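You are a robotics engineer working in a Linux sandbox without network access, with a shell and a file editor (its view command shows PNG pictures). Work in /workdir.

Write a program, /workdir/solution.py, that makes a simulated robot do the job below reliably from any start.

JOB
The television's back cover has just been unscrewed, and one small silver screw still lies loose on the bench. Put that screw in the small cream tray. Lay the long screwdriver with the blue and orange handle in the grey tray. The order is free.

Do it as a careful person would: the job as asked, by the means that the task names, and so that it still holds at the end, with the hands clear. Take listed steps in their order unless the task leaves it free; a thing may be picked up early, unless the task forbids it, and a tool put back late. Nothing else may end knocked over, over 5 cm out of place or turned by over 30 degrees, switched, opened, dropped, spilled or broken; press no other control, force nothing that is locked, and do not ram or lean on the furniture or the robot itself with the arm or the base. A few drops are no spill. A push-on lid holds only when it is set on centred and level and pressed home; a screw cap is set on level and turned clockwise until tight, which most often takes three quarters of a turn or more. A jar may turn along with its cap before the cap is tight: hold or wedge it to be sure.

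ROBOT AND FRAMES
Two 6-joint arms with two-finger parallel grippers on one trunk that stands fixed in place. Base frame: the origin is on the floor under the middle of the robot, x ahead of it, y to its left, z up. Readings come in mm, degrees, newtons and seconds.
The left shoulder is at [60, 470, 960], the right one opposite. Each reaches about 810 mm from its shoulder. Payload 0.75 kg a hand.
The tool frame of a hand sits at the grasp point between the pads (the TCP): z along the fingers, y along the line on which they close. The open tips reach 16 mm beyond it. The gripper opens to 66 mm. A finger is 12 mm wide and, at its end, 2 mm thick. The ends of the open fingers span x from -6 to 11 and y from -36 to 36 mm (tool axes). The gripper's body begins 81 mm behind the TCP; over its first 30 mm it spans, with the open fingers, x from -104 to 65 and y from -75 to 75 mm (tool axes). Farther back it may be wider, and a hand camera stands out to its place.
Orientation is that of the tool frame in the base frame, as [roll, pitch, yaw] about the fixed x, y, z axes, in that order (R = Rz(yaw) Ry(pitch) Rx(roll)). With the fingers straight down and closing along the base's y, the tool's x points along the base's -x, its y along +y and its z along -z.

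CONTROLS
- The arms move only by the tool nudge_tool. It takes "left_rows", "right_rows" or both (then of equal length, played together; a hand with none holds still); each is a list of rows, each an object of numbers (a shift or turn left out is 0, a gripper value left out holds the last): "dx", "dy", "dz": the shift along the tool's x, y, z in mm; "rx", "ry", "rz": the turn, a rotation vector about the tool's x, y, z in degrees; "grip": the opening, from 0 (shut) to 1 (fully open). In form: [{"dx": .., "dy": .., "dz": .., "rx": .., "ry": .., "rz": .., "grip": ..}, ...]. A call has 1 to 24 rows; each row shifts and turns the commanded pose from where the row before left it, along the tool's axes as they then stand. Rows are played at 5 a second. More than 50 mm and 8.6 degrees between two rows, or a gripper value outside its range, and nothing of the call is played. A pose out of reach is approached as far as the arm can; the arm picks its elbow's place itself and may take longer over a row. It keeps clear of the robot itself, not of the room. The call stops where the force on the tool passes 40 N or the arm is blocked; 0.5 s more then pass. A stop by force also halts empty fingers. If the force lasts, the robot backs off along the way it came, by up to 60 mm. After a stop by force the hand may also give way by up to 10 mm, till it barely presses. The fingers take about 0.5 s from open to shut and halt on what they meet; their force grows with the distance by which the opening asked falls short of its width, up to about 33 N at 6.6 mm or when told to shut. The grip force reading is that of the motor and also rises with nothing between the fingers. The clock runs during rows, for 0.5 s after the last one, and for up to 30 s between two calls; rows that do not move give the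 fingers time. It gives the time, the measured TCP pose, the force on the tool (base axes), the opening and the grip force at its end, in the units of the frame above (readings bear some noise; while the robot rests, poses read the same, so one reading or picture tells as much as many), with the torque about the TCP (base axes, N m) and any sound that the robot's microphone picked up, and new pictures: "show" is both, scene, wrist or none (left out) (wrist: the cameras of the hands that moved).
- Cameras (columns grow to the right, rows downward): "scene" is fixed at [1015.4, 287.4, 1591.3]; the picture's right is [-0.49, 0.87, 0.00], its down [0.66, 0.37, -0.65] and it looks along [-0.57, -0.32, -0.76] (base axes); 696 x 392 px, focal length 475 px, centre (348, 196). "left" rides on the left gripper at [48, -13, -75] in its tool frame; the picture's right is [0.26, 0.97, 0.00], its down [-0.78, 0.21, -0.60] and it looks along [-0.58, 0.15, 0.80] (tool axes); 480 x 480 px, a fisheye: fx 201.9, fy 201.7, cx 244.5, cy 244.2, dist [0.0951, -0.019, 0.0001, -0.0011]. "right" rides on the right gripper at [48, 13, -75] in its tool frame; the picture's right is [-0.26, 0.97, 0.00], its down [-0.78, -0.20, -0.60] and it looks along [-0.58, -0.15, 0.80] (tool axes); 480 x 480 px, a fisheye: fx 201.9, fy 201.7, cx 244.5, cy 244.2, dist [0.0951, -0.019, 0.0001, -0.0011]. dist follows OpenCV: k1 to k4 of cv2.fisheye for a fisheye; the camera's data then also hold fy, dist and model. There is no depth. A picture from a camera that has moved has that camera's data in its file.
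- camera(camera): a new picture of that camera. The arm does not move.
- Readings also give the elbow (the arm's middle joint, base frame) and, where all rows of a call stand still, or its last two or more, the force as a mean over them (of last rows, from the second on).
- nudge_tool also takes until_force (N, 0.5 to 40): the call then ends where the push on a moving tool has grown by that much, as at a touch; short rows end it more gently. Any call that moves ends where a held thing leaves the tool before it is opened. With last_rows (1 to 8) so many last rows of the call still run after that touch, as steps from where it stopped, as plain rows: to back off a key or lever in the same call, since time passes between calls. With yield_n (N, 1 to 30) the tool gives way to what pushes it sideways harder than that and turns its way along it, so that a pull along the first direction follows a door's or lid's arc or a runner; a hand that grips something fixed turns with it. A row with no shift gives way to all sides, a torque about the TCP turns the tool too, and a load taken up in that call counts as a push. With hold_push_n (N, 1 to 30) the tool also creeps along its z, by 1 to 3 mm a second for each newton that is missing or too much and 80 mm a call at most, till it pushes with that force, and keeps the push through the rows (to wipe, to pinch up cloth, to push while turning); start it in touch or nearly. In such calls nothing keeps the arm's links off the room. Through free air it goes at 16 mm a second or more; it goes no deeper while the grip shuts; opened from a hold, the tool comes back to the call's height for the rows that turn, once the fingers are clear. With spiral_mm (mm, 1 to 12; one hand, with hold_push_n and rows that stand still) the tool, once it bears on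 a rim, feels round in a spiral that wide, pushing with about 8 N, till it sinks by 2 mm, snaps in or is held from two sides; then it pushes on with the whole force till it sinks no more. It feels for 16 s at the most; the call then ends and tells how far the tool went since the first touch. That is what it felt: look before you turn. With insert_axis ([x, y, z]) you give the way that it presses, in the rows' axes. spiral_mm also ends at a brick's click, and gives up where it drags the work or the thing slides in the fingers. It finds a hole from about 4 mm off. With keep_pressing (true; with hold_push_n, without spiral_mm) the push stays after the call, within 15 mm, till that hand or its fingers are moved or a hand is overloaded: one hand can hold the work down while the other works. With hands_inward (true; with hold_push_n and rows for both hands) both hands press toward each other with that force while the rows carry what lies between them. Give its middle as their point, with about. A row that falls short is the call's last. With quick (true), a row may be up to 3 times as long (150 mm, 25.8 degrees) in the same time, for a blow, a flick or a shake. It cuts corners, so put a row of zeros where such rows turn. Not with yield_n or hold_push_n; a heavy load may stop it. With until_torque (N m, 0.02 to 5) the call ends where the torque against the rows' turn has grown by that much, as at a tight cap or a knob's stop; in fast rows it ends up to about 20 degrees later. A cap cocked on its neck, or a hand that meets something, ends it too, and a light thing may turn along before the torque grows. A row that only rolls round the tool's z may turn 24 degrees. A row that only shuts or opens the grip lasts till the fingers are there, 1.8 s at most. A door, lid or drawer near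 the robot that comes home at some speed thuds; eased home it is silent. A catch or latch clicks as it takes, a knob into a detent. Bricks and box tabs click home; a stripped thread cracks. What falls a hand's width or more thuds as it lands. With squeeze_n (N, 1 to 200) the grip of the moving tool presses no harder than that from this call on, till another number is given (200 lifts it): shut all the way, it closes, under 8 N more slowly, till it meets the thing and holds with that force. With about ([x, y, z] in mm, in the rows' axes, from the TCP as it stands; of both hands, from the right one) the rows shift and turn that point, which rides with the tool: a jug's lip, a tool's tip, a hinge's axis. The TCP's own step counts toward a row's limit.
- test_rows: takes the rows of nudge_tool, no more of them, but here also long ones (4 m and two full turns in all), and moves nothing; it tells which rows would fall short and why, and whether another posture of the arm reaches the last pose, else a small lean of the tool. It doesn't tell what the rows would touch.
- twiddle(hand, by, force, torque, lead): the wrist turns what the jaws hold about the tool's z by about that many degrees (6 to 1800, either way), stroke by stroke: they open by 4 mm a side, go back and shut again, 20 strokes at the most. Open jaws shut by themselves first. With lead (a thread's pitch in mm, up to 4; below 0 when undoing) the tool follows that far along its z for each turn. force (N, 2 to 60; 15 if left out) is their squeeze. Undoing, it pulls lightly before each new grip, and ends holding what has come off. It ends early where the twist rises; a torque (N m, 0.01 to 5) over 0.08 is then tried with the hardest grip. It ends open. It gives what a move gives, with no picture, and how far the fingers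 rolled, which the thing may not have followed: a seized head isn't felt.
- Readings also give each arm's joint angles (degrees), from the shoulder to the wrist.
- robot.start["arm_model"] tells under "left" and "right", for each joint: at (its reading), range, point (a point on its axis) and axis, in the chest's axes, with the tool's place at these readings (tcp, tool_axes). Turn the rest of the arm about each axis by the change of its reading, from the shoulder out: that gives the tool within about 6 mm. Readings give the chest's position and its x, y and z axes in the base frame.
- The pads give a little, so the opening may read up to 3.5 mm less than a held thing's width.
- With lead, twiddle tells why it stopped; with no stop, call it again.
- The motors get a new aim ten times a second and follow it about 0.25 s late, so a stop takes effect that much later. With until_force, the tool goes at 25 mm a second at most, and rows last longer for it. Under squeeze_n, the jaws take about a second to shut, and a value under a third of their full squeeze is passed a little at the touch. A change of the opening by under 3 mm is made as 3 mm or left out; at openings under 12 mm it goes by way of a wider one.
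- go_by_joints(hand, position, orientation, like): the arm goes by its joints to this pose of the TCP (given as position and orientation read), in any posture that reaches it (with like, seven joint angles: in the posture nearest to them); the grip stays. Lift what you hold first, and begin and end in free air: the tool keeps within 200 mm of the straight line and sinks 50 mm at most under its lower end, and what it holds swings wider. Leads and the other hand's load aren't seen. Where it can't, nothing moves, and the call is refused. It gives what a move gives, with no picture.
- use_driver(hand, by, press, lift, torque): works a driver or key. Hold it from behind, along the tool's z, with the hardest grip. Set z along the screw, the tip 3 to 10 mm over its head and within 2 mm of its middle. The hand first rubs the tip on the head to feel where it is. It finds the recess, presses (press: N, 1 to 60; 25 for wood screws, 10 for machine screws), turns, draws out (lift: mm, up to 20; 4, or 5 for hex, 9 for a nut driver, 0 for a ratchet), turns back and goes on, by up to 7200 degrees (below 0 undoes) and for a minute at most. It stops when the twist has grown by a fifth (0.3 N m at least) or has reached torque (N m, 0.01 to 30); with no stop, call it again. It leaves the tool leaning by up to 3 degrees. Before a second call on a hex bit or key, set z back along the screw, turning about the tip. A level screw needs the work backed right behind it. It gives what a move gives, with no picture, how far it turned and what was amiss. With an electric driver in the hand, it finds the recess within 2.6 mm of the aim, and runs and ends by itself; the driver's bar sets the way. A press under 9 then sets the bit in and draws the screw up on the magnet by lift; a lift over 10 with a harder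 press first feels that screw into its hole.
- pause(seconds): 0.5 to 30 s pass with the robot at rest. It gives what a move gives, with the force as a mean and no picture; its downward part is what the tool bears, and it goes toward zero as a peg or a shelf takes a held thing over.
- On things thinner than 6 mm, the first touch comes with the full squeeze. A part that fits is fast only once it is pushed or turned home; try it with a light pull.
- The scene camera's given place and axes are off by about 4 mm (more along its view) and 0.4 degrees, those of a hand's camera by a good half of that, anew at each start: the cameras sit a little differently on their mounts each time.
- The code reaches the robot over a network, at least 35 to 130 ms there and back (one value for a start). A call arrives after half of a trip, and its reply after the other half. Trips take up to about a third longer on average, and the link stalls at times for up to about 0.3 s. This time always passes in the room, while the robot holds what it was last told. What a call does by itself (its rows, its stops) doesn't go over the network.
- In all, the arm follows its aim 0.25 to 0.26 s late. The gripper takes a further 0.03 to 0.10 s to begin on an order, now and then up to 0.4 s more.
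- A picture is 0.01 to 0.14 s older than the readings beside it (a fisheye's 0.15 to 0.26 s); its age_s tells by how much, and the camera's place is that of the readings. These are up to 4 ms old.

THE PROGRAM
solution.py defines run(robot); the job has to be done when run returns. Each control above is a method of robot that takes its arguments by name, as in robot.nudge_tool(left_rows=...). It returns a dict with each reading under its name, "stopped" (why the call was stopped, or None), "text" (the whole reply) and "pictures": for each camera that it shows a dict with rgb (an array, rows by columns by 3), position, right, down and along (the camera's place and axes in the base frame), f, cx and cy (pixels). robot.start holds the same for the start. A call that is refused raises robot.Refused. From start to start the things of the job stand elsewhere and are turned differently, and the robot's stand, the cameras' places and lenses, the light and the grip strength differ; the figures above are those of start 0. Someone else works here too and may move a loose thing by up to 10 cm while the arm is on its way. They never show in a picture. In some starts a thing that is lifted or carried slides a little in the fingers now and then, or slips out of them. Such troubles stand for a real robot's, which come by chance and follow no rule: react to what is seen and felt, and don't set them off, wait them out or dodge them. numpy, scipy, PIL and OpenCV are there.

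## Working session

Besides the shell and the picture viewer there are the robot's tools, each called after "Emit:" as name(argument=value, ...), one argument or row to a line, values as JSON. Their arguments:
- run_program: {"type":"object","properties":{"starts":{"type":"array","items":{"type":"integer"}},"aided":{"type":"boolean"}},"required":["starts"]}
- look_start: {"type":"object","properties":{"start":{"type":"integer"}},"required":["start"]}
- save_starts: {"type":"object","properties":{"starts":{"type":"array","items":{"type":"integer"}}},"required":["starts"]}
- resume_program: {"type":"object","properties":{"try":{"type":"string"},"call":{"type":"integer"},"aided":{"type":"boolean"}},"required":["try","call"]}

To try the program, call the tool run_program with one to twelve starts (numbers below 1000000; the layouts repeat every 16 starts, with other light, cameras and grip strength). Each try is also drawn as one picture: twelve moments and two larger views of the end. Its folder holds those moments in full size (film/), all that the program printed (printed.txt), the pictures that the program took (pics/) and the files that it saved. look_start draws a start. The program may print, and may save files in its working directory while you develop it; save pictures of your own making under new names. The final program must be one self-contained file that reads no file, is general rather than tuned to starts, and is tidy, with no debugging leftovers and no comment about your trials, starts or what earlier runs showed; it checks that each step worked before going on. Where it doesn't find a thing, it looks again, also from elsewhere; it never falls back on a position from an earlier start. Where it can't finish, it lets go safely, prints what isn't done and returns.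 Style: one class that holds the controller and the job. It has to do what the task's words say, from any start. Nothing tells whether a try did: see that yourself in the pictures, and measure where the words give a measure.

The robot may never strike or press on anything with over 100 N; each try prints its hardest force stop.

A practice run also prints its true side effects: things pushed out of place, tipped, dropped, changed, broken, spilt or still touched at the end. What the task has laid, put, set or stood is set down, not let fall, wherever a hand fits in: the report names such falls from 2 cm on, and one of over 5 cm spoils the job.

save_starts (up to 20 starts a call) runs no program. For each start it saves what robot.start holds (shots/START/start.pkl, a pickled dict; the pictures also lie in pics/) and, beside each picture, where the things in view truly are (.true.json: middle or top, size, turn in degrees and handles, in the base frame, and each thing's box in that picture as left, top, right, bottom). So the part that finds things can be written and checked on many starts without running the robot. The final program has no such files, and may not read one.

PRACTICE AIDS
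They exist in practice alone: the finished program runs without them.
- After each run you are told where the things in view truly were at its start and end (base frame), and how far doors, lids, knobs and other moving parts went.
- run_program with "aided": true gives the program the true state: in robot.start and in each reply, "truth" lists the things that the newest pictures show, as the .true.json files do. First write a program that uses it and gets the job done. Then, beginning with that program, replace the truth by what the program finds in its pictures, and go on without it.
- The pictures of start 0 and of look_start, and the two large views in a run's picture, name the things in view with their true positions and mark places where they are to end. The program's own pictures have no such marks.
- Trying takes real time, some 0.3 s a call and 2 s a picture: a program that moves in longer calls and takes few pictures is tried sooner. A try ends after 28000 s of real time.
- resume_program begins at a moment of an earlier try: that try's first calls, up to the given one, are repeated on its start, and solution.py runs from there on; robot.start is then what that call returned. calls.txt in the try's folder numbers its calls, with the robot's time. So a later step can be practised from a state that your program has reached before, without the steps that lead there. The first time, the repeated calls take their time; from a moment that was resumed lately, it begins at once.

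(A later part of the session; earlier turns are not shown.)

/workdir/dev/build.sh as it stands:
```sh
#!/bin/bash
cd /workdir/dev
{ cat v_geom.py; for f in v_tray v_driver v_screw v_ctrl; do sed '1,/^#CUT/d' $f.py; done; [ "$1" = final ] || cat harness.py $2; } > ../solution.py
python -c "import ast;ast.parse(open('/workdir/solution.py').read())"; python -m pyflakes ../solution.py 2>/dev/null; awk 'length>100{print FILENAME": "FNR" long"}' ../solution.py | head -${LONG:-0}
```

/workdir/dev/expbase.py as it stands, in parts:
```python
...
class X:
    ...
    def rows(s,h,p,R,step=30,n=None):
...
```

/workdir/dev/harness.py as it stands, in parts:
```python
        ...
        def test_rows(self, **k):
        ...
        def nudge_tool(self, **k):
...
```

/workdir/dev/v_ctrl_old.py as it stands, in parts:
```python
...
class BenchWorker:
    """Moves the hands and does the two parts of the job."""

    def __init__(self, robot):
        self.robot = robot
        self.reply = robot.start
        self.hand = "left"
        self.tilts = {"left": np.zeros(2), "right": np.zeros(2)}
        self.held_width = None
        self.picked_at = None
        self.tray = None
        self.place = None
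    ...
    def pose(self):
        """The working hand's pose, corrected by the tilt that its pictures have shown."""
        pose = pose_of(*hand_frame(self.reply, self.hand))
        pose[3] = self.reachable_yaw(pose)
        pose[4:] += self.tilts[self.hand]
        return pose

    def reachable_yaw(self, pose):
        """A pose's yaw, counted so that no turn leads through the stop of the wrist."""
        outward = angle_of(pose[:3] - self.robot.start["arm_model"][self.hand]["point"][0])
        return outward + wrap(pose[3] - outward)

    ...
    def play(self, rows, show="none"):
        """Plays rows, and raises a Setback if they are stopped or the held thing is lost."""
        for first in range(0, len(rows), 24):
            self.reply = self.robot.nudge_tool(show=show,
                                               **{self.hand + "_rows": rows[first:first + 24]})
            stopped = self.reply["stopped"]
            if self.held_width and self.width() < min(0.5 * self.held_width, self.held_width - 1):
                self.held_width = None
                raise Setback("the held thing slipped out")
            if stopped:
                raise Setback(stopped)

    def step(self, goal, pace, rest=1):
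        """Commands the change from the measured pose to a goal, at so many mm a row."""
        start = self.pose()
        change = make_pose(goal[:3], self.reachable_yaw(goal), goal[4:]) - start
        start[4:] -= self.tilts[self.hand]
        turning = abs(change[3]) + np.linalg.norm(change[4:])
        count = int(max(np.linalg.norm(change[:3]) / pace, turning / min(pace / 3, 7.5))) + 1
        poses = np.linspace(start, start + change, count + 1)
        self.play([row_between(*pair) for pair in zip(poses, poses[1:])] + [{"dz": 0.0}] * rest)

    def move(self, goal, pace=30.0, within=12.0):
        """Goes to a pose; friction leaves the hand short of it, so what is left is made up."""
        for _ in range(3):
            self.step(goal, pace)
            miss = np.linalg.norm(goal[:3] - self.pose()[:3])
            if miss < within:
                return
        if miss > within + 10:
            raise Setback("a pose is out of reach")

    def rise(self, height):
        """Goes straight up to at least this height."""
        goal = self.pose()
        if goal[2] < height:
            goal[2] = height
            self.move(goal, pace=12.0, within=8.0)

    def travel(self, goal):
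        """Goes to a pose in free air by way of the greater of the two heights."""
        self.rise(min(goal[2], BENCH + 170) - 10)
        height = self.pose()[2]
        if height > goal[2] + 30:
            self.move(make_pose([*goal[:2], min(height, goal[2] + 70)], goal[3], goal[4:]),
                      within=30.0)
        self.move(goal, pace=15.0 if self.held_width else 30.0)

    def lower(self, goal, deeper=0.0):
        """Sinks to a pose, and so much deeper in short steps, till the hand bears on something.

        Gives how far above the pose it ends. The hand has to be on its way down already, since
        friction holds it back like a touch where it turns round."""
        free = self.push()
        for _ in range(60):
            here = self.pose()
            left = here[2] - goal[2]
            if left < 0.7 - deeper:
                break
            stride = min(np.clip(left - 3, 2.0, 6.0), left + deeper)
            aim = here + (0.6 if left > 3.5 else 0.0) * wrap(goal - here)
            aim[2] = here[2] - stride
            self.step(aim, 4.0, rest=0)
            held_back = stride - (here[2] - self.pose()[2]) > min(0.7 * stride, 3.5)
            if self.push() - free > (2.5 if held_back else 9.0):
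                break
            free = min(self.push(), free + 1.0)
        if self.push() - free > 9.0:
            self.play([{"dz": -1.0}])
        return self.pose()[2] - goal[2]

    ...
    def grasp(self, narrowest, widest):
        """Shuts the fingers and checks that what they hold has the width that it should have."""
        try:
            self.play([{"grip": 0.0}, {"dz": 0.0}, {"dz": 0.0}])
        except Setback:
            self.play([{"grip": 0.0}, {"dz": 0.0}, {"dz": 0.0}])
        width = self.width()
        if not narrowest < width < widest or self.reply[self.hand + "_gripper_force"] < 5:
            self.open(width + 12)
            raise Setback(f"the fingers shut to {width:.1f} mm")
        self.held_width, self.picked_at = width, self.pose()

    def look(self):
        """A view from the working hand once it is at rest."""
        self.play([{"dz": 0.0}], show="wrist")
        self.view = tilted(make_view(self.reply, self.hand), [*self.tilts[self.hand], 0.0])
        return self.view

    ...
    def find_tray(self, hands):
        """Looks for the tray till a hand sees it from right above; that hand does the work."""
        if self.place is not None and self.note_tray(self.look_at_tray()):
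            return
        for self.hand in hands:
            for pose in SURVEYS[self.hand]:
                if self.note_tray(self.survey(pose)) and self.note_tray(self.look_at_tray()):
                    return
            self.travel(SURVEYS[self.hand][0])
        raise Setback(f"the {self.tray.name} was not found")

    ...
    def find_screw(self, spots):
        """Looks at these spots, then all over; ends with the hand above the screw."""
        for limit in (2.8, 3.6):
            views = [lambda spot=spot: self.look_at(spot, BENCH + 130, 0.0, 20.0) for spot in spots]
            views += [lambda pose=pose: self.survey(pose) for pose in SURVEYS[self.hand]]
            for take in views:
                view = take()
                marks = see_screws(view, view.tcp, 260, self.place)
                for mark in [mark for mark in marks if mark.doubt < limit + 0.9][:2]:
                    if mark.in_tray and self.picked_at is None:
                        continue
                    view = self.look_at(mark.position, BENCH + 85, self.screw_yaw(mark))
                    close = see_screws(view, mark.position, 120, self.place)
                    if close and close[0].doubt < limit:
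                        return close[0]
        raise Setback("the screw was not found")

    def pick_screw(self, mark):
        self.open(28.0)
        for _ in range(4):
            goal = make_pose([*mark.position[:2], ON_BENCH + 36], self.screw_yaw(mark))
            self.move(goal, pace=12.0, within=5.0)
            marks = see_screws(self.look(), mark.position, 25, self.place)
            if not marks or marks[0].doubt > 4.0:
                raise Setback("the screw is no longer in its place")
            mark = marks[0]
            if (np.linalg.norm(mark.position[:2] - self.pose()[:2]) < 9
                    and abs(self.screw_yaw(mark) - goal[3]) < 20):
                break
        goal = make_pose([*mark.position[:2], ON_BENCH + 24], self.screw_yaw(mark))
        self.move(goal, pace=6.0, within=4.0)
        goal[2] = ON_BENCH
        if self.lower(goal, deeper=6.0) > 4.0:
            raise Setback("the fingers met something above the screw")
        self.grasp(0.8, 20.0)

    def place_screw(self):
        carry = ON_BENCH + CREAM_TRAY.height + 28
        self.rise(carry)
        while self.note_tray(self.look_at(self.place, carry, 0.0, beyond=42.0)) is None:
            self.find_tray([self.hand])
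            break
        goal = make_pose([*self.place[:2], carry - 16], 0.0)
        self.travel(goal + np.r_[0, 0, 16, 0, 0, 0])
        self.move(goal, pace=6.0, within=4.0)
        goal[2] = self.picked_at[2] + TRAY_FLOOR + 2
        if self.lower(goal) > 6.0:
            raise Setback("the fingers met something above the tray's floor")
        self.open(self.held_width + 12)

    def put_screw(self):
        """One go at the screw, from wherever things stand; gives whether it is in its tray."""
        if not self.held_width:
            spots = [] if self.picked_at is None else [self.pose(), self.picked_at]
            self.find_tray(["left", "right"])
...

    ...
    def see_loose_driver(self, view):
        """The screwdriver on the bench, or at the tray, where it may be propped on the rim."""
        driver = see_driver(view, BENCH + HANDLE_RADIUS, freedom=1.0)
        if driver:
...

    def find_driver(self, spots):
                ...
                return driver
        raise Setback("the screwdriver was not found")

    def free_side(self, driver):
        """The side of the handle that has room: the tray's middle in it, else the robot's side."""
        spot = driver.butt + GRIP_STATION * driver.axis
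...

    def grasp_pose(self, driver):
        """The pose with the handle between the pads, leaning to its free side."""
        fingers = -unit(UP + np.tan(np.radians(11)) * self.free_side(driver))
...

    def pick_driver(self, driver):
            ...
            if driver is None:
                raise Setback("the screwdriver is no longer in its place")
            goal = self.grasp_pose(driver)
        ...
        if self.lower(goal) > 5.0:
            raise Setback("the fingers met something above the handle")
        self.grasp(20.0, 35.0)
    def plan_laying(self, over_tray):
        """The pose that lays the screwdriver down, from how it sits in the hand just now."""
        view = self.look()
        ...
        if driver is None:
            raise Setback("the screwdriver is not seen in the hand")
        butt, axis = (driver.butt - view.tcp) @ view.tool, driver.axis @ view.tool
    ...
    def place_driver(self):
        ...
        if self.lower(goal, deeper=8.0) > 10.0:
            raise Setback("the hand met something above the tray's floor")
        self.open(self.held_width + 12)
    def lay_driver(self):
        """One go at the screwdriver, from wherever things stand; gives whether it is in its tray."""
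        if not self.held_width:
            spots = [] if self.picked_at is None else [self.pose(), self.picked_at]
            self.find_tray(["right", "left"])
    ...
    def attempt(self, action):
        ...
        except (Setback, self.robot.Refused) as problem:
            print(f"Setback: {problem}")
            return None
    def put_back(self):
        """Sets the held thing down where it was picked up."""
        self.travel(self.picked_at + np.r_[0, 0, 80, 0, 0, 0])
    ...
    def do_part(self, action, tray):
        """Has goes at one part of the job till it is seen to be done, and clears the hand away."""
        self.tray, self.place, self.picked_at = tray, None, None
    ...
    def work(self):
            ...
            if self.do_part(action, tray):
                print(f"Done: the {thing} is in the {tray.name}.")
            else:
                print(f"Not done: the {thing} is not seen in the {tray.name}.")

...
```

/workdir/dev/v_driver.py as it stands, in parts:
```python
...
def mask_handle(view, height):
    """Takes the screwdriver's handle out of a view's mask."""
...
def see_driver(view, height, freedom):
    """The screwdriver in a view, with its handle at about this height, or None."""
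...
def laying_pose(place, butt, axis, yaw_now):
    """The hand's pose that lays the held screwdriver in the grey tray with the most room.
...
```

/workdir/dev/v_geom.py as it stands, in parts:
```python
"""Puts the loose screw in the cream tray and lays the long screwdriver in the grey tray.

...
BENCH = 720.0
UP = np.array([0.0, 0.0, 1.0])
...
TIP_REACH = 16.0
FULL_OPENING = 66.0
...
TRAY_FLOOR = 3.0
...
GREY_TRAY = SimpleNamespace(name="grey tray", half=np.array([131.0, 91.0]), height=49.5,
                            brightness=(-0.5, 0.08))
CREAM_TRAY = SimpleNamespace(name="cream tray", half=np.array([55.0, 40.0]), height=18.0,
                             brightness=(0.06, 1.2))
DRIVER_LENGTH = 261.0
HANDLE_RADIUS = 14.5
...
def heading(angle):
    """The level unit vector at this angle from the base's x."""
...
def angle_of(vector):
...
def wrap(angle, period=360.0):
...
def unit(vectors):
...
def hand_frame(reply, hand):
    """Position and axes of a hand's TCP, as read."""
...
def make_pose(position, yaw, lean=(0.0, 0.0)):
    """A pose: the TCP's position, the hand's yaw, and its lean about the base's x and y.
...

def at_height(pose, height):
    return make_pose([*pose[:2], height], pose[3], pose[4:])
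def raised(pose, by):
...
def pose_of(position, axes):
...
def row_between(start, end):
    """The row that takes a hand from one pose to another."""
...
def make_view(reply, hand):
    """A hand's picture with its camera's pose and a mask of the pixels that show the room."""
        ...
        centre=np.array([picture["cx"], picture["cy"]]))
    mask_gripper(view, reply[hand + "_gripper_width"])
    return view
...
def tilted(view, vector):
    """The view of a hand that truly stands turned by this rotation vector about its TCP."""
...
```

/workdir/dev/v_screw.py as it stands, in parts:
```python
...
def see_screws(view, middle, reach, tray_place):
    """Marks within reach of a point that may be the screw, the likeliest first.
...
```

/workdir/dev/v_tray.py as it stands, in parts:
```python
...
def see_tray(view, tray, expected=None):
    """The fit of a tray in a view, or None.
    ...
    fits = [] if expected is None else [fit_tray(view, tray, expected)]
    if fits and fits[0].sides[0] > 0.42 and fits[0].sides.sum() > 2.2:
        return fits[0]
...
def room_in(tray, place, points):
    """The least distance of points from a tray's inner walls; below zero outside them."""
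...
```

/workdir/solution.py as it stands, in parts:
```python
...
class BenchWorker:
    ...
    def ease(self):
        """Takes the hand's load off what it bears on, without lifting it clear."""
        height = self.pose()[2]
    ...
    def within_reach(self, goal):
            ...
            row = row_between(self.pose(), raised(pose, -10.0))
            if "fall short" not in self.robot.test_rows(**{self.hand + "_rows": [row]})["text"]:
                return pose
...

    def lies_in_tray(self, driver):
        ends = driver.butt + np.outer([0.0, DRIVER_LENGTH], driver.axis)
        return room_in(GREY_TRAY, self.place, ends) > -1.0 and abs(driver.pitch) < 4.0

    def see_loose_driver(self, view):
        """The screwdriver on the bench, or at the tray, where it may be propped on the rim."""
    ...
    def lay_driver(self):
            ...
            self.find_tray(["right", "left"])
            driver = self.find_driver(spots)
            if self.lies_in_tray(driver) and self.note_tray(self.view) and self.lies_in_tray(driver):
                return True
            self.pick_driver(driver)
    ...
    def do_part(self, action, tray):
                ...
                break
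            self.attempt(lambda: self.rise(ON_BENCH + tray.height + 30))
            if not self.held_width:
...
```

```bash
cd /workdir/dev && sed -i 's/if fits and fits\[0\].sides\[0\] > 0.42 and fits\[0\].sides.sum() > 2.2:/if fits and fits[0].sides[0] > 0.5:/' v_tray.py && python - <<'E'
g=open('v_geom.py').read()
g=g.replace('''def at_height(pose, height):''','''def above(spot, height, yaw, beyond=0.0):
    """A pose over a spot; from a little beyond it, more of it is seen clear of the fingers."""
    return make_pose(np.r_[spot[:2], height] + beyond * heading(yaw), yaw)


def at_height(pose, height):''')
open('v_geom.py','w').write(g)
E
cat > v_ctrl.py <<'E'
from v_screw import *
#CUT


# --------------------------------------------------------------- the robot

# Poses from which each hand looks over its side of the bench, well above what lies there.
SURVEYS = {
    "left": [make_pose([340, 420, 950], 0), make_pose([470, 500, 920], 0),
             make_pose([330, 560, 900], 0), make_pose([570, 570, 920], 0),
             make_pose([260, 330, 920], 0)],
    "right": [make_pose([400, -340, 980], 90), make_pose([480, -460, 980], 90),
              make_pose([280, -100, 980], 90), make_pose([330, -260, 950], 60)],
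}
GOES = 8
ON_BENCH = BENCH + TIP_REACH
MOST_FRICTION = 10.0
# The pads take the handle this far from its butt, with its axis this far beyond the TCP.
GRIP_STATION = 48.0
GRIP_DEPTH = 7.0


class BenchWorker:
    """Moves the hands and does the two parts of the job.

    A step that does not work out raises a RuntimeError; the part then begins with a new look."""

    def __init__(self, robot):
        self.robot = robot
        self.reply = robot.start
        self.tilts = {"left": np.zeros(2), "right": np.zeros(2)}
        self.held_width = None
        self.begin_part(CREAM_TRAY, ["left"])

    def begin_part(self, tray, hands):
        """Forgets all about the last part; of these hands, the first to see the tray works."""
        self.tray, self.place = tray, None
        self.hands, self.hand = hands, hands[0]
        self.picked_at = None
        self.picks = 0
        self.fell = False

    # Readings

    def pose(self):
        """The working hand's pose, corrected by the tilt that its pictures have shown."""
        pose = pose_of(*hand_frame(self.reply, self.hand))
        pose[3] = self.reachable_yaw(pose)
        pose[4:] += self.tilts[self.hand]
        return pose

    def reachable_yaw(self, pose):
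        """A pose's yaw, counted so that no turn leads through the stop of the wrist."""
        outward = angle_of(pose[:3] - self.robot.start["arm_model"][self.hand]["point"][0])
        return outward + wrap(pose[3] - outward)

    def width(self):
        return self.reply[self.hand + "_gripper_width"]

    def push(self):
        return self.reply[self.hand + "_force"][2]

    # Moves

    def play(self, rows, show="none"):
        """Plays rows, and checks that they were not stopped and that a held thing is still held."""
        for first in range(0, len(rows), 24):
            self.reply = self.robot.nudge_tool(show=show,
                                               **{self.hand + "_rows": rows[first:first + 24]})
            if self.held_width and self.width() < min(0.5 * self.held_width, self.held_width - 1):
                self.held_width, self.fell = None, True
                raise RuntimeError("the held thing slipped out")
            if self.reply["stopped"]:
                raise RuntimeError(self.reply["stopped"])

    def step(self, goal, pace, rest=1):
        """Commands the change from the measured pose to a goal, at so many mm a row."""
        start = self.pose()
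        change = make_pose(goal[:3], self.reachable_yaw(goal), goal[4:]) - start
        start[4:] -= self.tilts[self.hand]
        turning = abs(change[3]) + np.linalg.norm(change[4:])
        count = int(max(np.linalg.norm(change[:3]) / pace, turning / min(pace / 3, 7.5))) + 1
        poses = np.linspace(start, start + change, count + 1)
        self.play([row_between(*pair) for pair in zip(poses, poses[1:])] + [{"dz": 0.0}] * rest)

    def move(self, goal, pace=30.0, within=12.0):
        """Goes to a pose; friction leaves the hand short of it, so what is left is made up."""
        for _ in range(3):
            self.step(goal, pace)
            miss = np.linalg.norm(goal[:3] - self.pose()[:3])
            if miss < within:
                return
        if miss > within + 10:
            raise RuntimeError("a pose is out of reach")

    def rise(self, height):
        """Goes straight up to at least this height."""
        if self.pose()[2] < height:
            self.move(at_height(self.pose(), height), pace=12.0, within=8.0)

    def travel(self, goal):
        """Goes to a pose in free air by way of the greater of the two heights."""
        self.rise(min(goal[2], BENCH + 170) - 10)
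        pace = 15.0 if self.held_width else 30.0
        if self.pose()[2] > goal[2] + 30:
            self.move(at_height(goal, min(self.pose()[2], goal[2] + 70)), pace, within=30.0)
        self.move(goal, pace)

    def within_reach(self, goal, slack=0.0):
        """The nearest pose to an upright one that keeps the arm clear of the robot's body.

        The hand leans outward about its tips, and these may move outward by the slack."""
        for lean in (0.0, 8.0, 16.0, 24.0, 32.0):
            shift = TIP_REACH * np.sin(np.radians(lean)) + min(slack, lean)
            pose = make_pose(goal[:3] + [shift, 0.0, 0.0], goal[3], [0.0, lean])
            row = row_between(self.pose(), raised(pose, -10.0))
            if "fall short" not in self.robot.test_rows(**{self.hand + "_rows": [row]})["text"]:
                return pose
        raise RuntimeError("a pose is out of reach")

    def lower(self, goal, deeper=0.0):
        """Sinks to a pose, and so much deeper in short steps, till the hand bears on something.

        Gives how far above the pose it ends. Friction reads as a push too, so a touch is told by
        how much the push has grown since the hand last sank freely."""
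        free, lag = MOST_FRICTION, 0.0
        while lag < 35.0 and self.pose()[2] > goal[2] - deeper + 0.7:
            here = self.pose()
            left = here[2] - goal[2]
            stride = min(np.clip(left - 3, 2.0, 6.0), left + deeper)
            aim = here + (0.6 if left > 3.5 else 0.0) * wrap(goal - here)
            self.step(at_height(aim, here[2] - stride), 4.0, rest=0)
            short = stride - (here[2] - self.pose()[2])
            lag += short
            held_back = short > min(0.7 * stride, 3.5)
            if self.push() - free > (9.0 if not held_back else 6.0 if left > 6 else 2.5):
                self.ease()
                break
            if not held_back:
                free = min(self.push(), free + 1.0)
        return self.pose()[2] - goal[2]

    def ease(self):
        """Takes the hand's load off what it bears on, without lifting it clear."""
        height = self.pose()[2]
        for _ in range(8):
            if self.push() < -2.5 or self.pose()[2] > height + 0.25:
                return
            self.step(raised(self.pose(), np.clip(self.push() / 3 + 1, 1.5, 4.0)), 4.0, rest=0)

    def open(self, width):
        self.held_width = None
        self.play([{"grip": float(min(width / FULL_OPENING, 1.0))}, {"dz": 0.0}])

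    def grasp(self, narrowest, widest):
        """Shuts the fingers and checks that what they hold has the width that it should have."""
        self.play([{"grip": 0.0}, {"dz": 0.0}, {"dz": 0.0}])
        width = self.width()
        if not narrowest < width < widest or self.reply[self.hand + "_gripper_force"] < 5:
            self.open(width + 12)
            raise RuntimeError(f"the fingers shut to {width:.1f} mm")
        self.held_width, self.picked_at = width, self.pose()

    def look(self):
        """A view from the working hand once it is at rest."""
        self.play([{"dz": 0.0}], show="wrist")
        return tilted(make_view(self.reply, self.hand), [*self.tilts[self.hand], 0.0])

    def look_from(self, pose):
        self.travel(pose)
        return self.look()

    # Trays

    def note_tray(self, view):
        """Takes the tray's place from a view, and gives the view set right by it, or None.

        The large tray also tells the hand's true tilt well enough to keep it."""
        if self.held_width and self.tray is GREY_TRAY:
            mask_handle(view, view.tcp[2] - GRIP_DEPTH)
        fit = see_tray(view, self.tray, self.place)
        if fit is None:
            return None
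        self.place = fit.place
        if self.tray is GREY_TRAY:
            self.tilts[self.hand] = np.clip(self.tilts[self.hand] + fit.tilt, -7, 7)
        return tilted(view, [*fit.tilt, 0.0])

    def check_tray(self):
        """Whether the tray is seen from right above its place."""
        pose = above(self.place, BENCH + 100 + 1.6 * self.tray.height, SURVEYS[self.hand][0][3], 35)
        return self.note_tray(self.look_from(pose)) is not None

    def find_tray(self):
        """Looks for the tray till a hand sees it from right above; that hand does the work."""
        if len(self.hands) == 1 and self.check_tray():
            return
        for hand in self.hands:
            self.hand = hand
            for pose in SURVEYS[hand]:
                if self.note_tray(self.look_from(pose)) and self.check_tray():
                    self.hands = [hand]
                    return
            self.travel(SURVEYS[hand][0])
        raise RuntimeError(f"the {self.tray.name} was not found")

    # The screw

    def screw_yaw(self, mark):
        """The hand's yaw that puts the fingers at the screw's sides, or by turns at its ends."""
        now = self.pose()[3]
        yaw = now + wrap(mark.yaw + (90.0 if self.picks % 3 == 2 else 0.0) - now, 180)
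        return yaw if abs(yaw) < 110 else wrap(yaw, 180)

    def find_screw(self, spots):
        """Looks at these spots, then all over; ends with the hand above the screw."""
        poses = [above(spot, BENCH + 130, 0.0, 20.0) for spot in spots] + SURVEYS[self.hand]
        for limit in (2.8, 3.6):
            for pose in poses:
                view = self.look_from(pose)
                marks = [mark for mark in see_screws(view, view.tcp, 260, self.place)
                         if mark.doubt < limit + 0.9 and (self.picks or not mark.in_tray)]
                for mark in marks[:2]:
                    view = self.look_from(above(mark.position, BENCH + 85, self.screw_yaw(mark)))
                    close = see_screws(view, mark.position, 120, self.place)
                    if close and close[0].doubt < limit:
                        return close[0]
        raise RuntimeError("the screw was not found")

    def pick_screw(self, mark):
        self.open(30.0)
        for _ in range(4):
            hover = above(mark.position, ON_BENCH + 36, self.screw_yaw(mark))
            self.move(hover, pace=12.0, within=5.0)
            marks = see_screws(self.look(), mark.position, 25, self.place)
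            if not marks or marks[0].doubt > 5.5:
                raise RuntimeError("the screw is no longer in its place")
            mark = marks[0]
            goal = above(mark.position, ON_BENCH, self.screw_yaw(mark))
            if np.linalg.norm(goal[:2] - self.pose()[:2]) < 9 and abs(goal[3] - hover[3]) < 20:
                break
        self.picks += 1
        goal = self.within_reach(goal)
        self.move(raised(goal, 24), pace=6.0, within=4.0)
        if self.lower(goal, deeper=6.0) > 4.0:
            raise RuntimeError("the fingers met something above the screw")
        self.grasp(0.8, 20.0)

    def place_screw(self):
        carry = ON_BENCH + CREAM_TRAY.height + 28
        self.rise(carry)
        if self.note_tray(self.look_from(above(self.place, carry, 0.0, 42.0))) is None:
            self.find_tray()
        goal = above(self.place, self.picked_at[2] + TRAY_FLOOR + 2, 0.0)
        goal = self.within_reach(goal, slack=12.0)
        self.travel(at_height(goal, carry))
        self.move(at_height(goal, carry - 16), pace=6.0, within=4.0)
        if self.lower(goal) > 6.0:
            raise RuntimeError("the fingers met something above the tray's floor")
        self.open(self.held_width + 12)

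    def put_screw(self):
        """One go at the screw, from wherever things stand; gives whether it is in its tray."""
        if not self.held_width:
            spots = [] if self.picked_at is None else [self.pose(), self.picked_at]
            self.find_tray()
            mark = self.find_screw(spots)
            if mark.in_tray:
                return True
            self.pick_screw(mark)
        self.place_screw()
        view = self.note_tray(self.look_from(above(self.place, BENCH + 100, 0.0, 25.0)))
        marks = see_screws(view, self.place, 60, self.place) if view else []
        return any(mark.in_tray and mark.doubt < 3.0 for mark in marks)

    # The screwdriver

    def see_loose_driver(self, view):
        """The screwdriver on the bench, or at the tray, where it may be propped on the rim."""
        driver = see_driver(view, BENCH + HANDLE_RADIUS, freedom=1.0)
        if driver:
            points = driver.butt + np.outer(np.linspace(0, DRIVER_LENGTH, 9), driver.axis)
            if max(room_in(GREY_TRAY, self.place, point) for point in points) > -10:
                return see_driver(view, BENCH + TRAY_FLOOR + HANDLE_RADIUS, freedom=5.0)
        return driver

    def lies_in_tray(self, view):
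        """Whether a view shows the tray with the whole screwdriver flat inside it."""
        view = self.note_tray(view)
        driver = view and self.see_loose_driver(view)
        if not driver:
            return False
        ends = driver.butt + np.outer([0.0, DRIVER_LENGTH], driver.axis)
        return room_in(GREY_TRAY, self.place, ends) > -1.0 and abs(driver.pitch) < 4.0

    def free_side(self, driver):
        """The side of the handle that has room: the tray's middle in it, else the robot's side."""
        spot = driver.butt + GRIP_STATION * driver.axis
        towards = self.place[:2] if room_in(GREY_TRAY, self.place, spot) > 0 else np.zeros(2)
        side = unit(np.cross(UP, driver.axis))
        return side if side[:2] @ (towards - spot[:2]) > 0 else -side

    def find_driver(self, spots):
        """Looks from here, at these spots, then all over; ends above the screwdriver's handle."""
        poses = [self.pose()] + [above(spot, BENCH + 180, spot[3]) for spot in spots]
        for pose in poses + SURVEYS[self.hand]:
            driver = self.see_loose_driver(self.look_from(pose))
            if driver:
                spot = driver.butt + GRIP_STATION * driver.axis + 15 * self.free_side(driver)
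                view = self.look_from(above(spot, BENCH + 170, angle_of(driver.axis)))
                driver = self.see_loose_driver(view)
                if driver:
                    return driver, view
        raise RuntimeError("the screwdriver was not found")

    def grasp_pose(self, driver):
        """The pose with the handle between the pads, leaning to its free side."""
        fingers = -unit(UP + np.tan(np.radians(11)) * self.free_side(driver))
        fingers = unit(fingers - (fingers @ driver.axis) * driver.axis)
        axes = np.c_[-driver.axis, np.cross(driver.axis, fingers), fingers]
        return pose_of(driver.butt + GRIP_STATION * driver.axis - GRIP_DEPTH * fingers, axes)

    def pick_driver(self, driver):
        self.open(48.0)
        for _ in range(4):
            hover = raised(self.grasp_pose(driver), 52)
            self.move(raised(hover, 25), pace=20.0)
            self.move(hover, pace=10.0, within=5.0)
            driver = self.see_loose_driver(self.look())
            if driver is None:
                raise RuntimeError("the screwdriver is no longer in its place")
            goal = self.grasp_pose(driver)
            if np.linalg.norm(goal[:2] - hover[:2]) < 12 and abs(wrap(goal[3] - hover[3])) < 6:
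                break
        self.picks += 1
        self.fell = False
        goal[2] = max(goal[2], ON_BENCH + 5)
        self.move(raised(goal, 38), pace=6.0, within=4.0)
        if self.lower(goal) > 5.0:
            raise RuntimeError("the fingers met something above the handle")
        self.grasp(20.0, 35.0)

    def plan_laying(self, over_tray):
        """The pose that lays the screwdriver down, from how it sits in the hand just now."""
        view = self.look()
        driver = see_driver(view, view.tcp[2] - GRIP_DEPTH, freedom=4.0)
        if driver is None:
            raise RuntimeError("the screwdriver is not seen in the hand")
        butt, axis = (driver.butt - view.tcp) @ view.tool, driver.axis @ view.tool
        if over_tray and self.note_tray(view) is None:
            self.find_tray()
        return laying_pose(self.place, butt, axis, self.pose()[3])

    def place_driver(self):
        rim = ON_BENCH + GREY_TRAY.height
        self.rise(rim + 55)
        goal = self.plan_laying(over_tray=False)
        for _ in range(5):
            self.travel(at_height(goal, rim + 55))
            goal = self.plan_laying(over_tray=True)
            miss = goal - self.pose()
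            if np.linalg.norm(miss[:2]) < 12 and np.abs(wrap(miss[3:])).max() < 5:
                break
        self.move(at_height(goal, rim + 12), pace=6.0, within=4.0)
        if self.lower(goal, deeper=8.0) > 10.0:
            raise RuntimeError("the hand met something above the tray's floor")
        self.open(self.held_width + 12)

    def lay_driver(self):
        """One go at the screwdriver, from wherever things stand; gives whether it is in its tray.

        If it has fallen into the tray, it is taken up once more and laid down properly."""
        if not self.held_width:
            spots = [] if self.picked_at is None else [self.pose(), self.picked_at]
            self.find_tray()
            driver, view = self.find_driver(spots)
            if self.picks and not self.fell and self.lies_in_tray(view):
                return True
            self.pick_driver(driver)
        self.place_driver()
        return self.lies_in_tray(self.look_from(above(self.pose(), BENCH + 160, self.pose()[3])))

    # The job

    def attempt(self, action, *arguments):
        """Runs an action, and gives None if it does not work out."""
        try:
            return action(*arguments)
        except (RuntimeError, self.robot.Refused) as problem:
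            print(f"Setback: {problem}")
            return None

    def put_back(self):
        """Sets the held thing down where it was picked up."""
        self.travel(raised(self.picked_at, 100))
        self.move(raised(self.picked_at, 60), pace=6.0, within=4.0)
        self.lower(self.picked_at, deeper=3.0)
        self.open(self.held_width + 12)

    def withdraw(self, height):
        """Lifts the hand clear, and opens it if it is empty."""
        self.rise(height)
        if not self.held_width:
            self.open(FULL_OPENING)

    def do_part(self, go):
        """Has goes at one part of the job till it is seen to be done, and clears the hand away."""
        for _ in range(GOES):
            done = self.attempt(go)
            if done:
                break
            self.attempt(self.withdraw, ON_BENCH + self.tray.height + 30)
        if self.held_width:
            self.attempt(self.put_back)
        self.attempt(self.withdraw, BENCH + 180)
        return done

    def work(self):
        for thing, go, tray, hands in (
                ("screw", self.put_screw, CREAM_TRAY, ["left", "right"]),
                ("screwdriver", self.lay_driver, GREY_TRAY, ["right", "left"])):
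            self.begin_part(tray, hands)
            if self.do_part(go):
                print(f"Done: the {thing} is in the {tray.name}.")
            else:
                print(f"Not done: the {thing} is not seen in the {tray.name}.")


def run(robot):
    BenchWorker(robot).work()
E
LONG=20 ./build.sh
```

```text
../solution.py: 984 long
../solution.py: 985 long
../solution.py: 987 long
../solution.py: 996 long
../solution.py: 997 long
```

```bash
cd /workdir/dev && python - <<'E'
s=open('v_ctrl.py').read()
def rep(a,b):
    global s
    assert s.count(a)==1,(s.count(a),a)
    s=s.replace(a,b)
rep('''        self.held_width = None
        self.begin_part(CREAM_TRAY, ["left"])

    def begin_part(self, tray, hands):
        """Forgets all about the last part; of these hands, the first to see the tray works."""
        self.tray, self.place = tray, None
        self.hands, self.hand = hands, hands[0]
        self.picked_at = None
        self.picks = 0
        self.fell = False
''','''        # The hands that may do the present part, and the one at work.
        self.hands, self.hand = [], None
        # The tray of the present part, and its place (x, y, yaw) as last seen.
        self.tray, self.place = None, None
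        # The width of what is held, and the pose in which it was taken.
        self.held_width, self.picked_at = None, None
        # How often the hand has gone down for the thing, and whether it has fallen since.
        self.picks, self.fell = 0, False
''')
rep('''        self.play([{"grip": 0.0}, {"dz": 0.0}, {"dz": 0.0}])
        width = self.width()
        if not narrowest < width < widest or self.reply[self.hand + "_gripper_force"] < 5:
            self.open(width + 12)
''','''        opening = self.width()
        self.attempt(self.play, [{"grip": 0.0}, {"dz": 0.0}, {"dz": 0.0}])
        width = self.width()
        if not narrowest < width < widest or self.reply[self.hand + "_gripper_force"] < 5:
            self.open(opening)
''')
rep('''    def lies_in_tray(self, view):
        """Whether a view shows the tray with the whole screwdriver flat inside it."""
        view = self.note_tray(view)
        driver = view and self.see_loose_driver(view)
        if not driver:
            return False
        ends = driver.butt + np.outer([0.0, DRIVER_LENGTH], driver.axis)
        return room_in(GREY_TRAY, self.place, ends) > -1.0 and abs(driver.pitch) < 4.0
''','''    def lies_in_tray(self, driver):
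        """Whether the screwdriver lies between the tray's walls, and flat on its floor."""
        ends = driver.butt + np.outer([0.0, DRIVER_LENGTH], driver.axis)
        return room_in(GREY_TRAY, self.place, ends) > -6.0 and abs(driver.pitch) < 4.0
''')
rep('''                view = self.look_from(above(spot, BENCH + 170, angle_of(driver.axis)))
                driver = self.see_loose_driver(view)
                if driver:
                    return driver, view
''','''                view = self.look_from(above(spot, BENCH + 170, angle_of(driver.axis)))
                driver = self.see_loose_driver(view)
                if driver:
                    return driver
''')
rep('''            driver, view = self.find_driver(spots)
            if self.picks and not self.fell and self.lies_in_tray(view):
''','''            driver = self.find_driver(spots)
            if self.lies_in_tray(driver) and not self.fell:
''')
rep('''        return self.lies_in_tray(self.look_from(above(self.pose(), BENCH + 160, self.pose()[3])))
''','''        view = self.note_tray(self.look_from(above(self.pose(), BENCH + 160, self.pose()[3])))
        driver = view and self.see_loose_driver(view)
        return bool(driver) and self.lies_in_tray(driver)
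''')
rep('''    def pick_driver(self, driver):
        self.open(48.0)
''','''    def pick_driver(self, driver):
        self.fell = False
        self.open(48.0)
''')
rep('''        self.picks += 1
        self.fell = False
        goal[2]''','''        self.picks += 1
        goal[2]''')
rep('''    def do_part(self, go):
        """Has goes at one part of the job till it is seen to be done, and clears the hand away."""
''','''    def do_part(self, go, tray, hands):
        """Has goes at one part of the job till it is seen to be done, and clears the hand away."""
        self.hands, self.tray, self.place = hands, tray, None
        self.picked_at, self.picks, self.fell = None, 0, False
''')
rep('''ON_BENCH + self.tray.height + 30)''','''ON_BENCH + tray.height + 30)''')
rep('''            self.begin_part(tray, hands)
            if self.do_part(go):
''','''            if self.do_part(go, tray, hands):
''')
rep('''            spots = [] if self.picked_at is None else [self.pose(), self.picked_at]
            self.find_tray()
            mark''','''            spots = self.likely_spots()
            self.find_tray()
            mark''')
rep('''            spots = [] if self.picked_at is None else [self.pose(), self.picked_at]
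            self.find_tray()
            driver''','''            spots = self.likely_spots()
            self.find_tray()
            driver''')
rep('''    # Moves
''','''    def likely_spots(self):
        """Where a thing that has been in the hand is looked for first."""
        return [] if self.picked_at is None else [self.pose(), self.picked_at]

    # Moves
''')
open('v_ctrl.py','w').write(s)
E
cat > /tmp/exp.py <<'E'


def run(robot):
    w = BenchWorker(robot); w.hand = "left"
    w.travel(make_pose([300, 400, 800], 0))
    for y in (270, 376, 480):
        line = []
        for lean in (0, 8, 16, 24, 32, 45):
            best = None
            for x in range(260, 160, -6):
                r = robot.test_rows(left_rows=[row_between(w.pose(), make_pose([x, y, 731], 0, [0, lean]))])
                if "fall short" in r["text"]: break
                best = x
            line.append((lean, best))
        print(y, line)
E
./build.sh final && cat /tmp/exp.py >> ../solution.py
```

```text
(no output)
```

Emit:
run_program(
  starts=[106],
  aided=true,
)

```text
start 106: the program ran to its end; ended at 11 s after 184 calls; force stops 0; side effects: none; picture: runs/011_start106/film.png
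truly, at the start (base frame, mm): screw tray top [232.0, 376.0, 722.0], turned -92.0 degrees; cross-head screwdriver middle [362.0, 11.0, 733.0], turned 114.0 degrees; scrap tray top [420.0, -330.0, 722.0], turned -90.0 degrees; screw tray middle [232.0, 376.0, 729.0], turned -92.0 degrees; television back cover middle [641.0, 153.0, 933.0], turned -59.0 degrees; tube television middle [641.0, 153.0, 878.0], turned -59.0 degrees; scrap tray middle [420.0, -330.0, 745.0], turned -90.0 degrees; blue mains tester middle [465.0, 574.0, 727.0], turned -87.0 degrees; red battery middle [635.0, -231.0, 725.0], turned 73.0 degrees
truly, at the end (base frame, mm): screw tray top [232.0, 376.0, 722.0], turned -92.0 degrees; cross-head screwdriver middle [362.0, 11.0, 733.0], turned 114.0 degrees; scrap tray top [420.0, -330.0, 722.0], turned -90.0 degrees; screw tray middle [232.0, 376.0, 729.0], turned -92.0 degrees; blue mains tester middle [465.0, 574.0, 727.0], turned -87.0 degrees; yellow notebook cover middle [589.0, 618.0, 728.0], turned to -0.0 degrees (shut 0.0, open 180.0); television back cover middle [641.0, 153.0, 933.0], turned -59.0 degrees; scrap tray middle [420.0, -330.0, 745.0], turned -90.0 degrees; tube television middle [641.0, 153.0, 878.0], turned -59.0 degrees; blue notebook middle [556.0, 735.0, 722.0], turned -72.0 degrees; blue notebook cover middle [556.0, 736.0, 725.0], turned to -0.0 degrees (shut 0.0, open 180.0); red battery middle [635.0, -231.0, 725.0], turned 73.0 degrees
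truly, parts that move: yellow notebook cover turns from 0 (shut) to 180 (open) degrees: -0 at the start, -0 to -0 on the way, -0 at the end; blue notebook cover turns from 0 (shut) to 180 (open) degrees: -0 at the start, -0 to -0 on the way, -0 at the end
270 [(0, 248), (8, 236), (16, 218), (24, 206), (32, 194), (45, 170)]
376 [(0, 242), (8, 236), (16, 218), (24, 206), (32, 194), (45, 170)]
480 [(0, 248), (8, 230), (16, 218), (24, 206), (32, 194), (45, 170)]
```

```bash
cd /workdir/dev && python - <<'E'
from common import *
keys={s:round(sum(start(s)['left_position'])+sum(start(s)['right_position'])+start(s)['left_force'][0],1) for s in range(16,36)}
print(keys, len(set(keys.values())))
open('faults_keys.py','w').write('\nKEYS = %r\n'%{v:k for k,v in keys.items()})
E
cat > faults_body.py <<'E'
PLAN = {16: ("mid", "mid"), 17: ("wall", "over"), 18: ("rim", "tip"), 19: ("stale_tray", "butt"),
        20: ("stale", "stale_tray"), 21: ("wall_end", "stale"), 22: ("mid", "over"), 23: ("wall", "side"),
        24: ("rim", "mid"), 25: (None, "over"), 26: ("wall", "tip"), 27: ("mid", "butt"), 28: (None, "side"),
        29: ("rim", "over"), 30: ("wall", "mid"), 31: ("mid", "over"), 32: (None, "over"), 33: (None, "tip"), 34: (None, "butt"), 35: (None, "mid")}
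_Worker = BenchWorker
class BenchWorker(_Worker):
    def __init__(self, robot):
        super().__init__(robot)
        st = robot.start
        key = sum(st['left_position']) + sum(st['right_position']) + st['left_force'][0]
        self.sf, self.df = PLAN[KEYS[min(KEYS, key=lambda k: abs(k - key))]]
        print("FAULTS", self.sf, self.df)
    def drop(self, goal):
        self.travel(goal)
        self.robot.nudge_tool(**{self.hand + "_rows": [{"grip": 0.7}, {"dz": 0.0}]})
        self.play([{"grip": 0.0}, {"dz": 0.0}, {"dz": 0.0}])
    def pick_screw(self, mark):
        if self.sf == "stale":
            self.sf = None; mark.position = mark.position + [-60, 50, 0]
        super().pick_screw(mark)
    def place_screw(self):
        f, self.sf = self.sf, None
        if f: self.rise(782)
        if f == "mid": self.drop(above((self.pose()[:2] * 0.5 + self.place[:2] * 0.5), 782, -20))
        if f == "rim":
            side = heading(self.place[2] + 90); side *= np.sign(side[0])
            self.drop(above(self.place[:2] + 38 * side[:2], 782, 0))
        if f in ("wall", "wall_end"):
            side = heading(self.place[2] + 90); side *= np.sign(side[0])
            goal = above(self.place[:2] + 58 * side[:2], self.picked_at[2] + 1, wrap(self.place[2] + (90 if f == "wall_end" else 0), 180))
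            self.travel(at_height(goal, 782)); self.move(at_height(goal, 766), 6.0, 4.0); self.lower(goal)
            self.open(9); self.rise(790); raise RuntimeError("laid by the wall")
        if f == "stale_tray": self.place = self.place + [50, -60, 20]
        super().place_screw()
    def pick_driver(self, driver):
        if self.df == "stale":
            self.df = None; driver.butt = driver.butt + [-60, -50, 0]
        super().pick_driver(driver)
    def place_driver(self):
        f, self.df = self.df, None
        if f in ("mid", "over", "tip", "butt", "side"):
            self.rise(840); goal = self.plan_laying(False)
            if f == "mid": self.drop(at_height(self.pose() * 0.8 + goal * 0.2, 840))
            if f == "over": self.drop(at_height(goal + [8, 5, 0, 3, 0, 0], 840))
            if f == "side": goal[3] -= 25
            else: goal[:3] += heading(goal[3]) * (30 if f == "tip" else -30)
            self.travel(at_height(goal, 840)); self.move(at_height(goal, 800), 6.0, 4.0); self.lower(goal)
            self.open(42); return
        if f == "stale_tray": self.place = self.place + [50, -70, 10]
        super().place_driver()
E
cat faults_keys.py faults_body.py > faults.py; ./build.sh dev faults.py; tail -5 ../solution.py
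```

```text
{16: 2786.7, 17: 3029.5, 18: 2960.5, 19: 3142.7, 20: 3143.9, 21: 2937.8, 22: 3033.2, 23: 2898.8, 24: 2699.3, 25: 2746.5, 26: 3163.8, 27: 3005.7, 28: 2907.6, 29: 3055.7, 30: 3023.8, 31: 3090.4, 32: 2794.9, 33: 3014.8, 34: 3095.4, 35: 2921.3} 20
            else: goal[:3] += heading(goal[3]) * (30 if f == "tip" else -30)
            self.travel(at_height(goal, 840)); self.move(at_height(goal, 800), 6.0, 4.0); self.lower(goal)
            self.open(42); return
        if f == "stale_tray": self.place = self.place + [50, -70, 10]
        super().place_driver()
```

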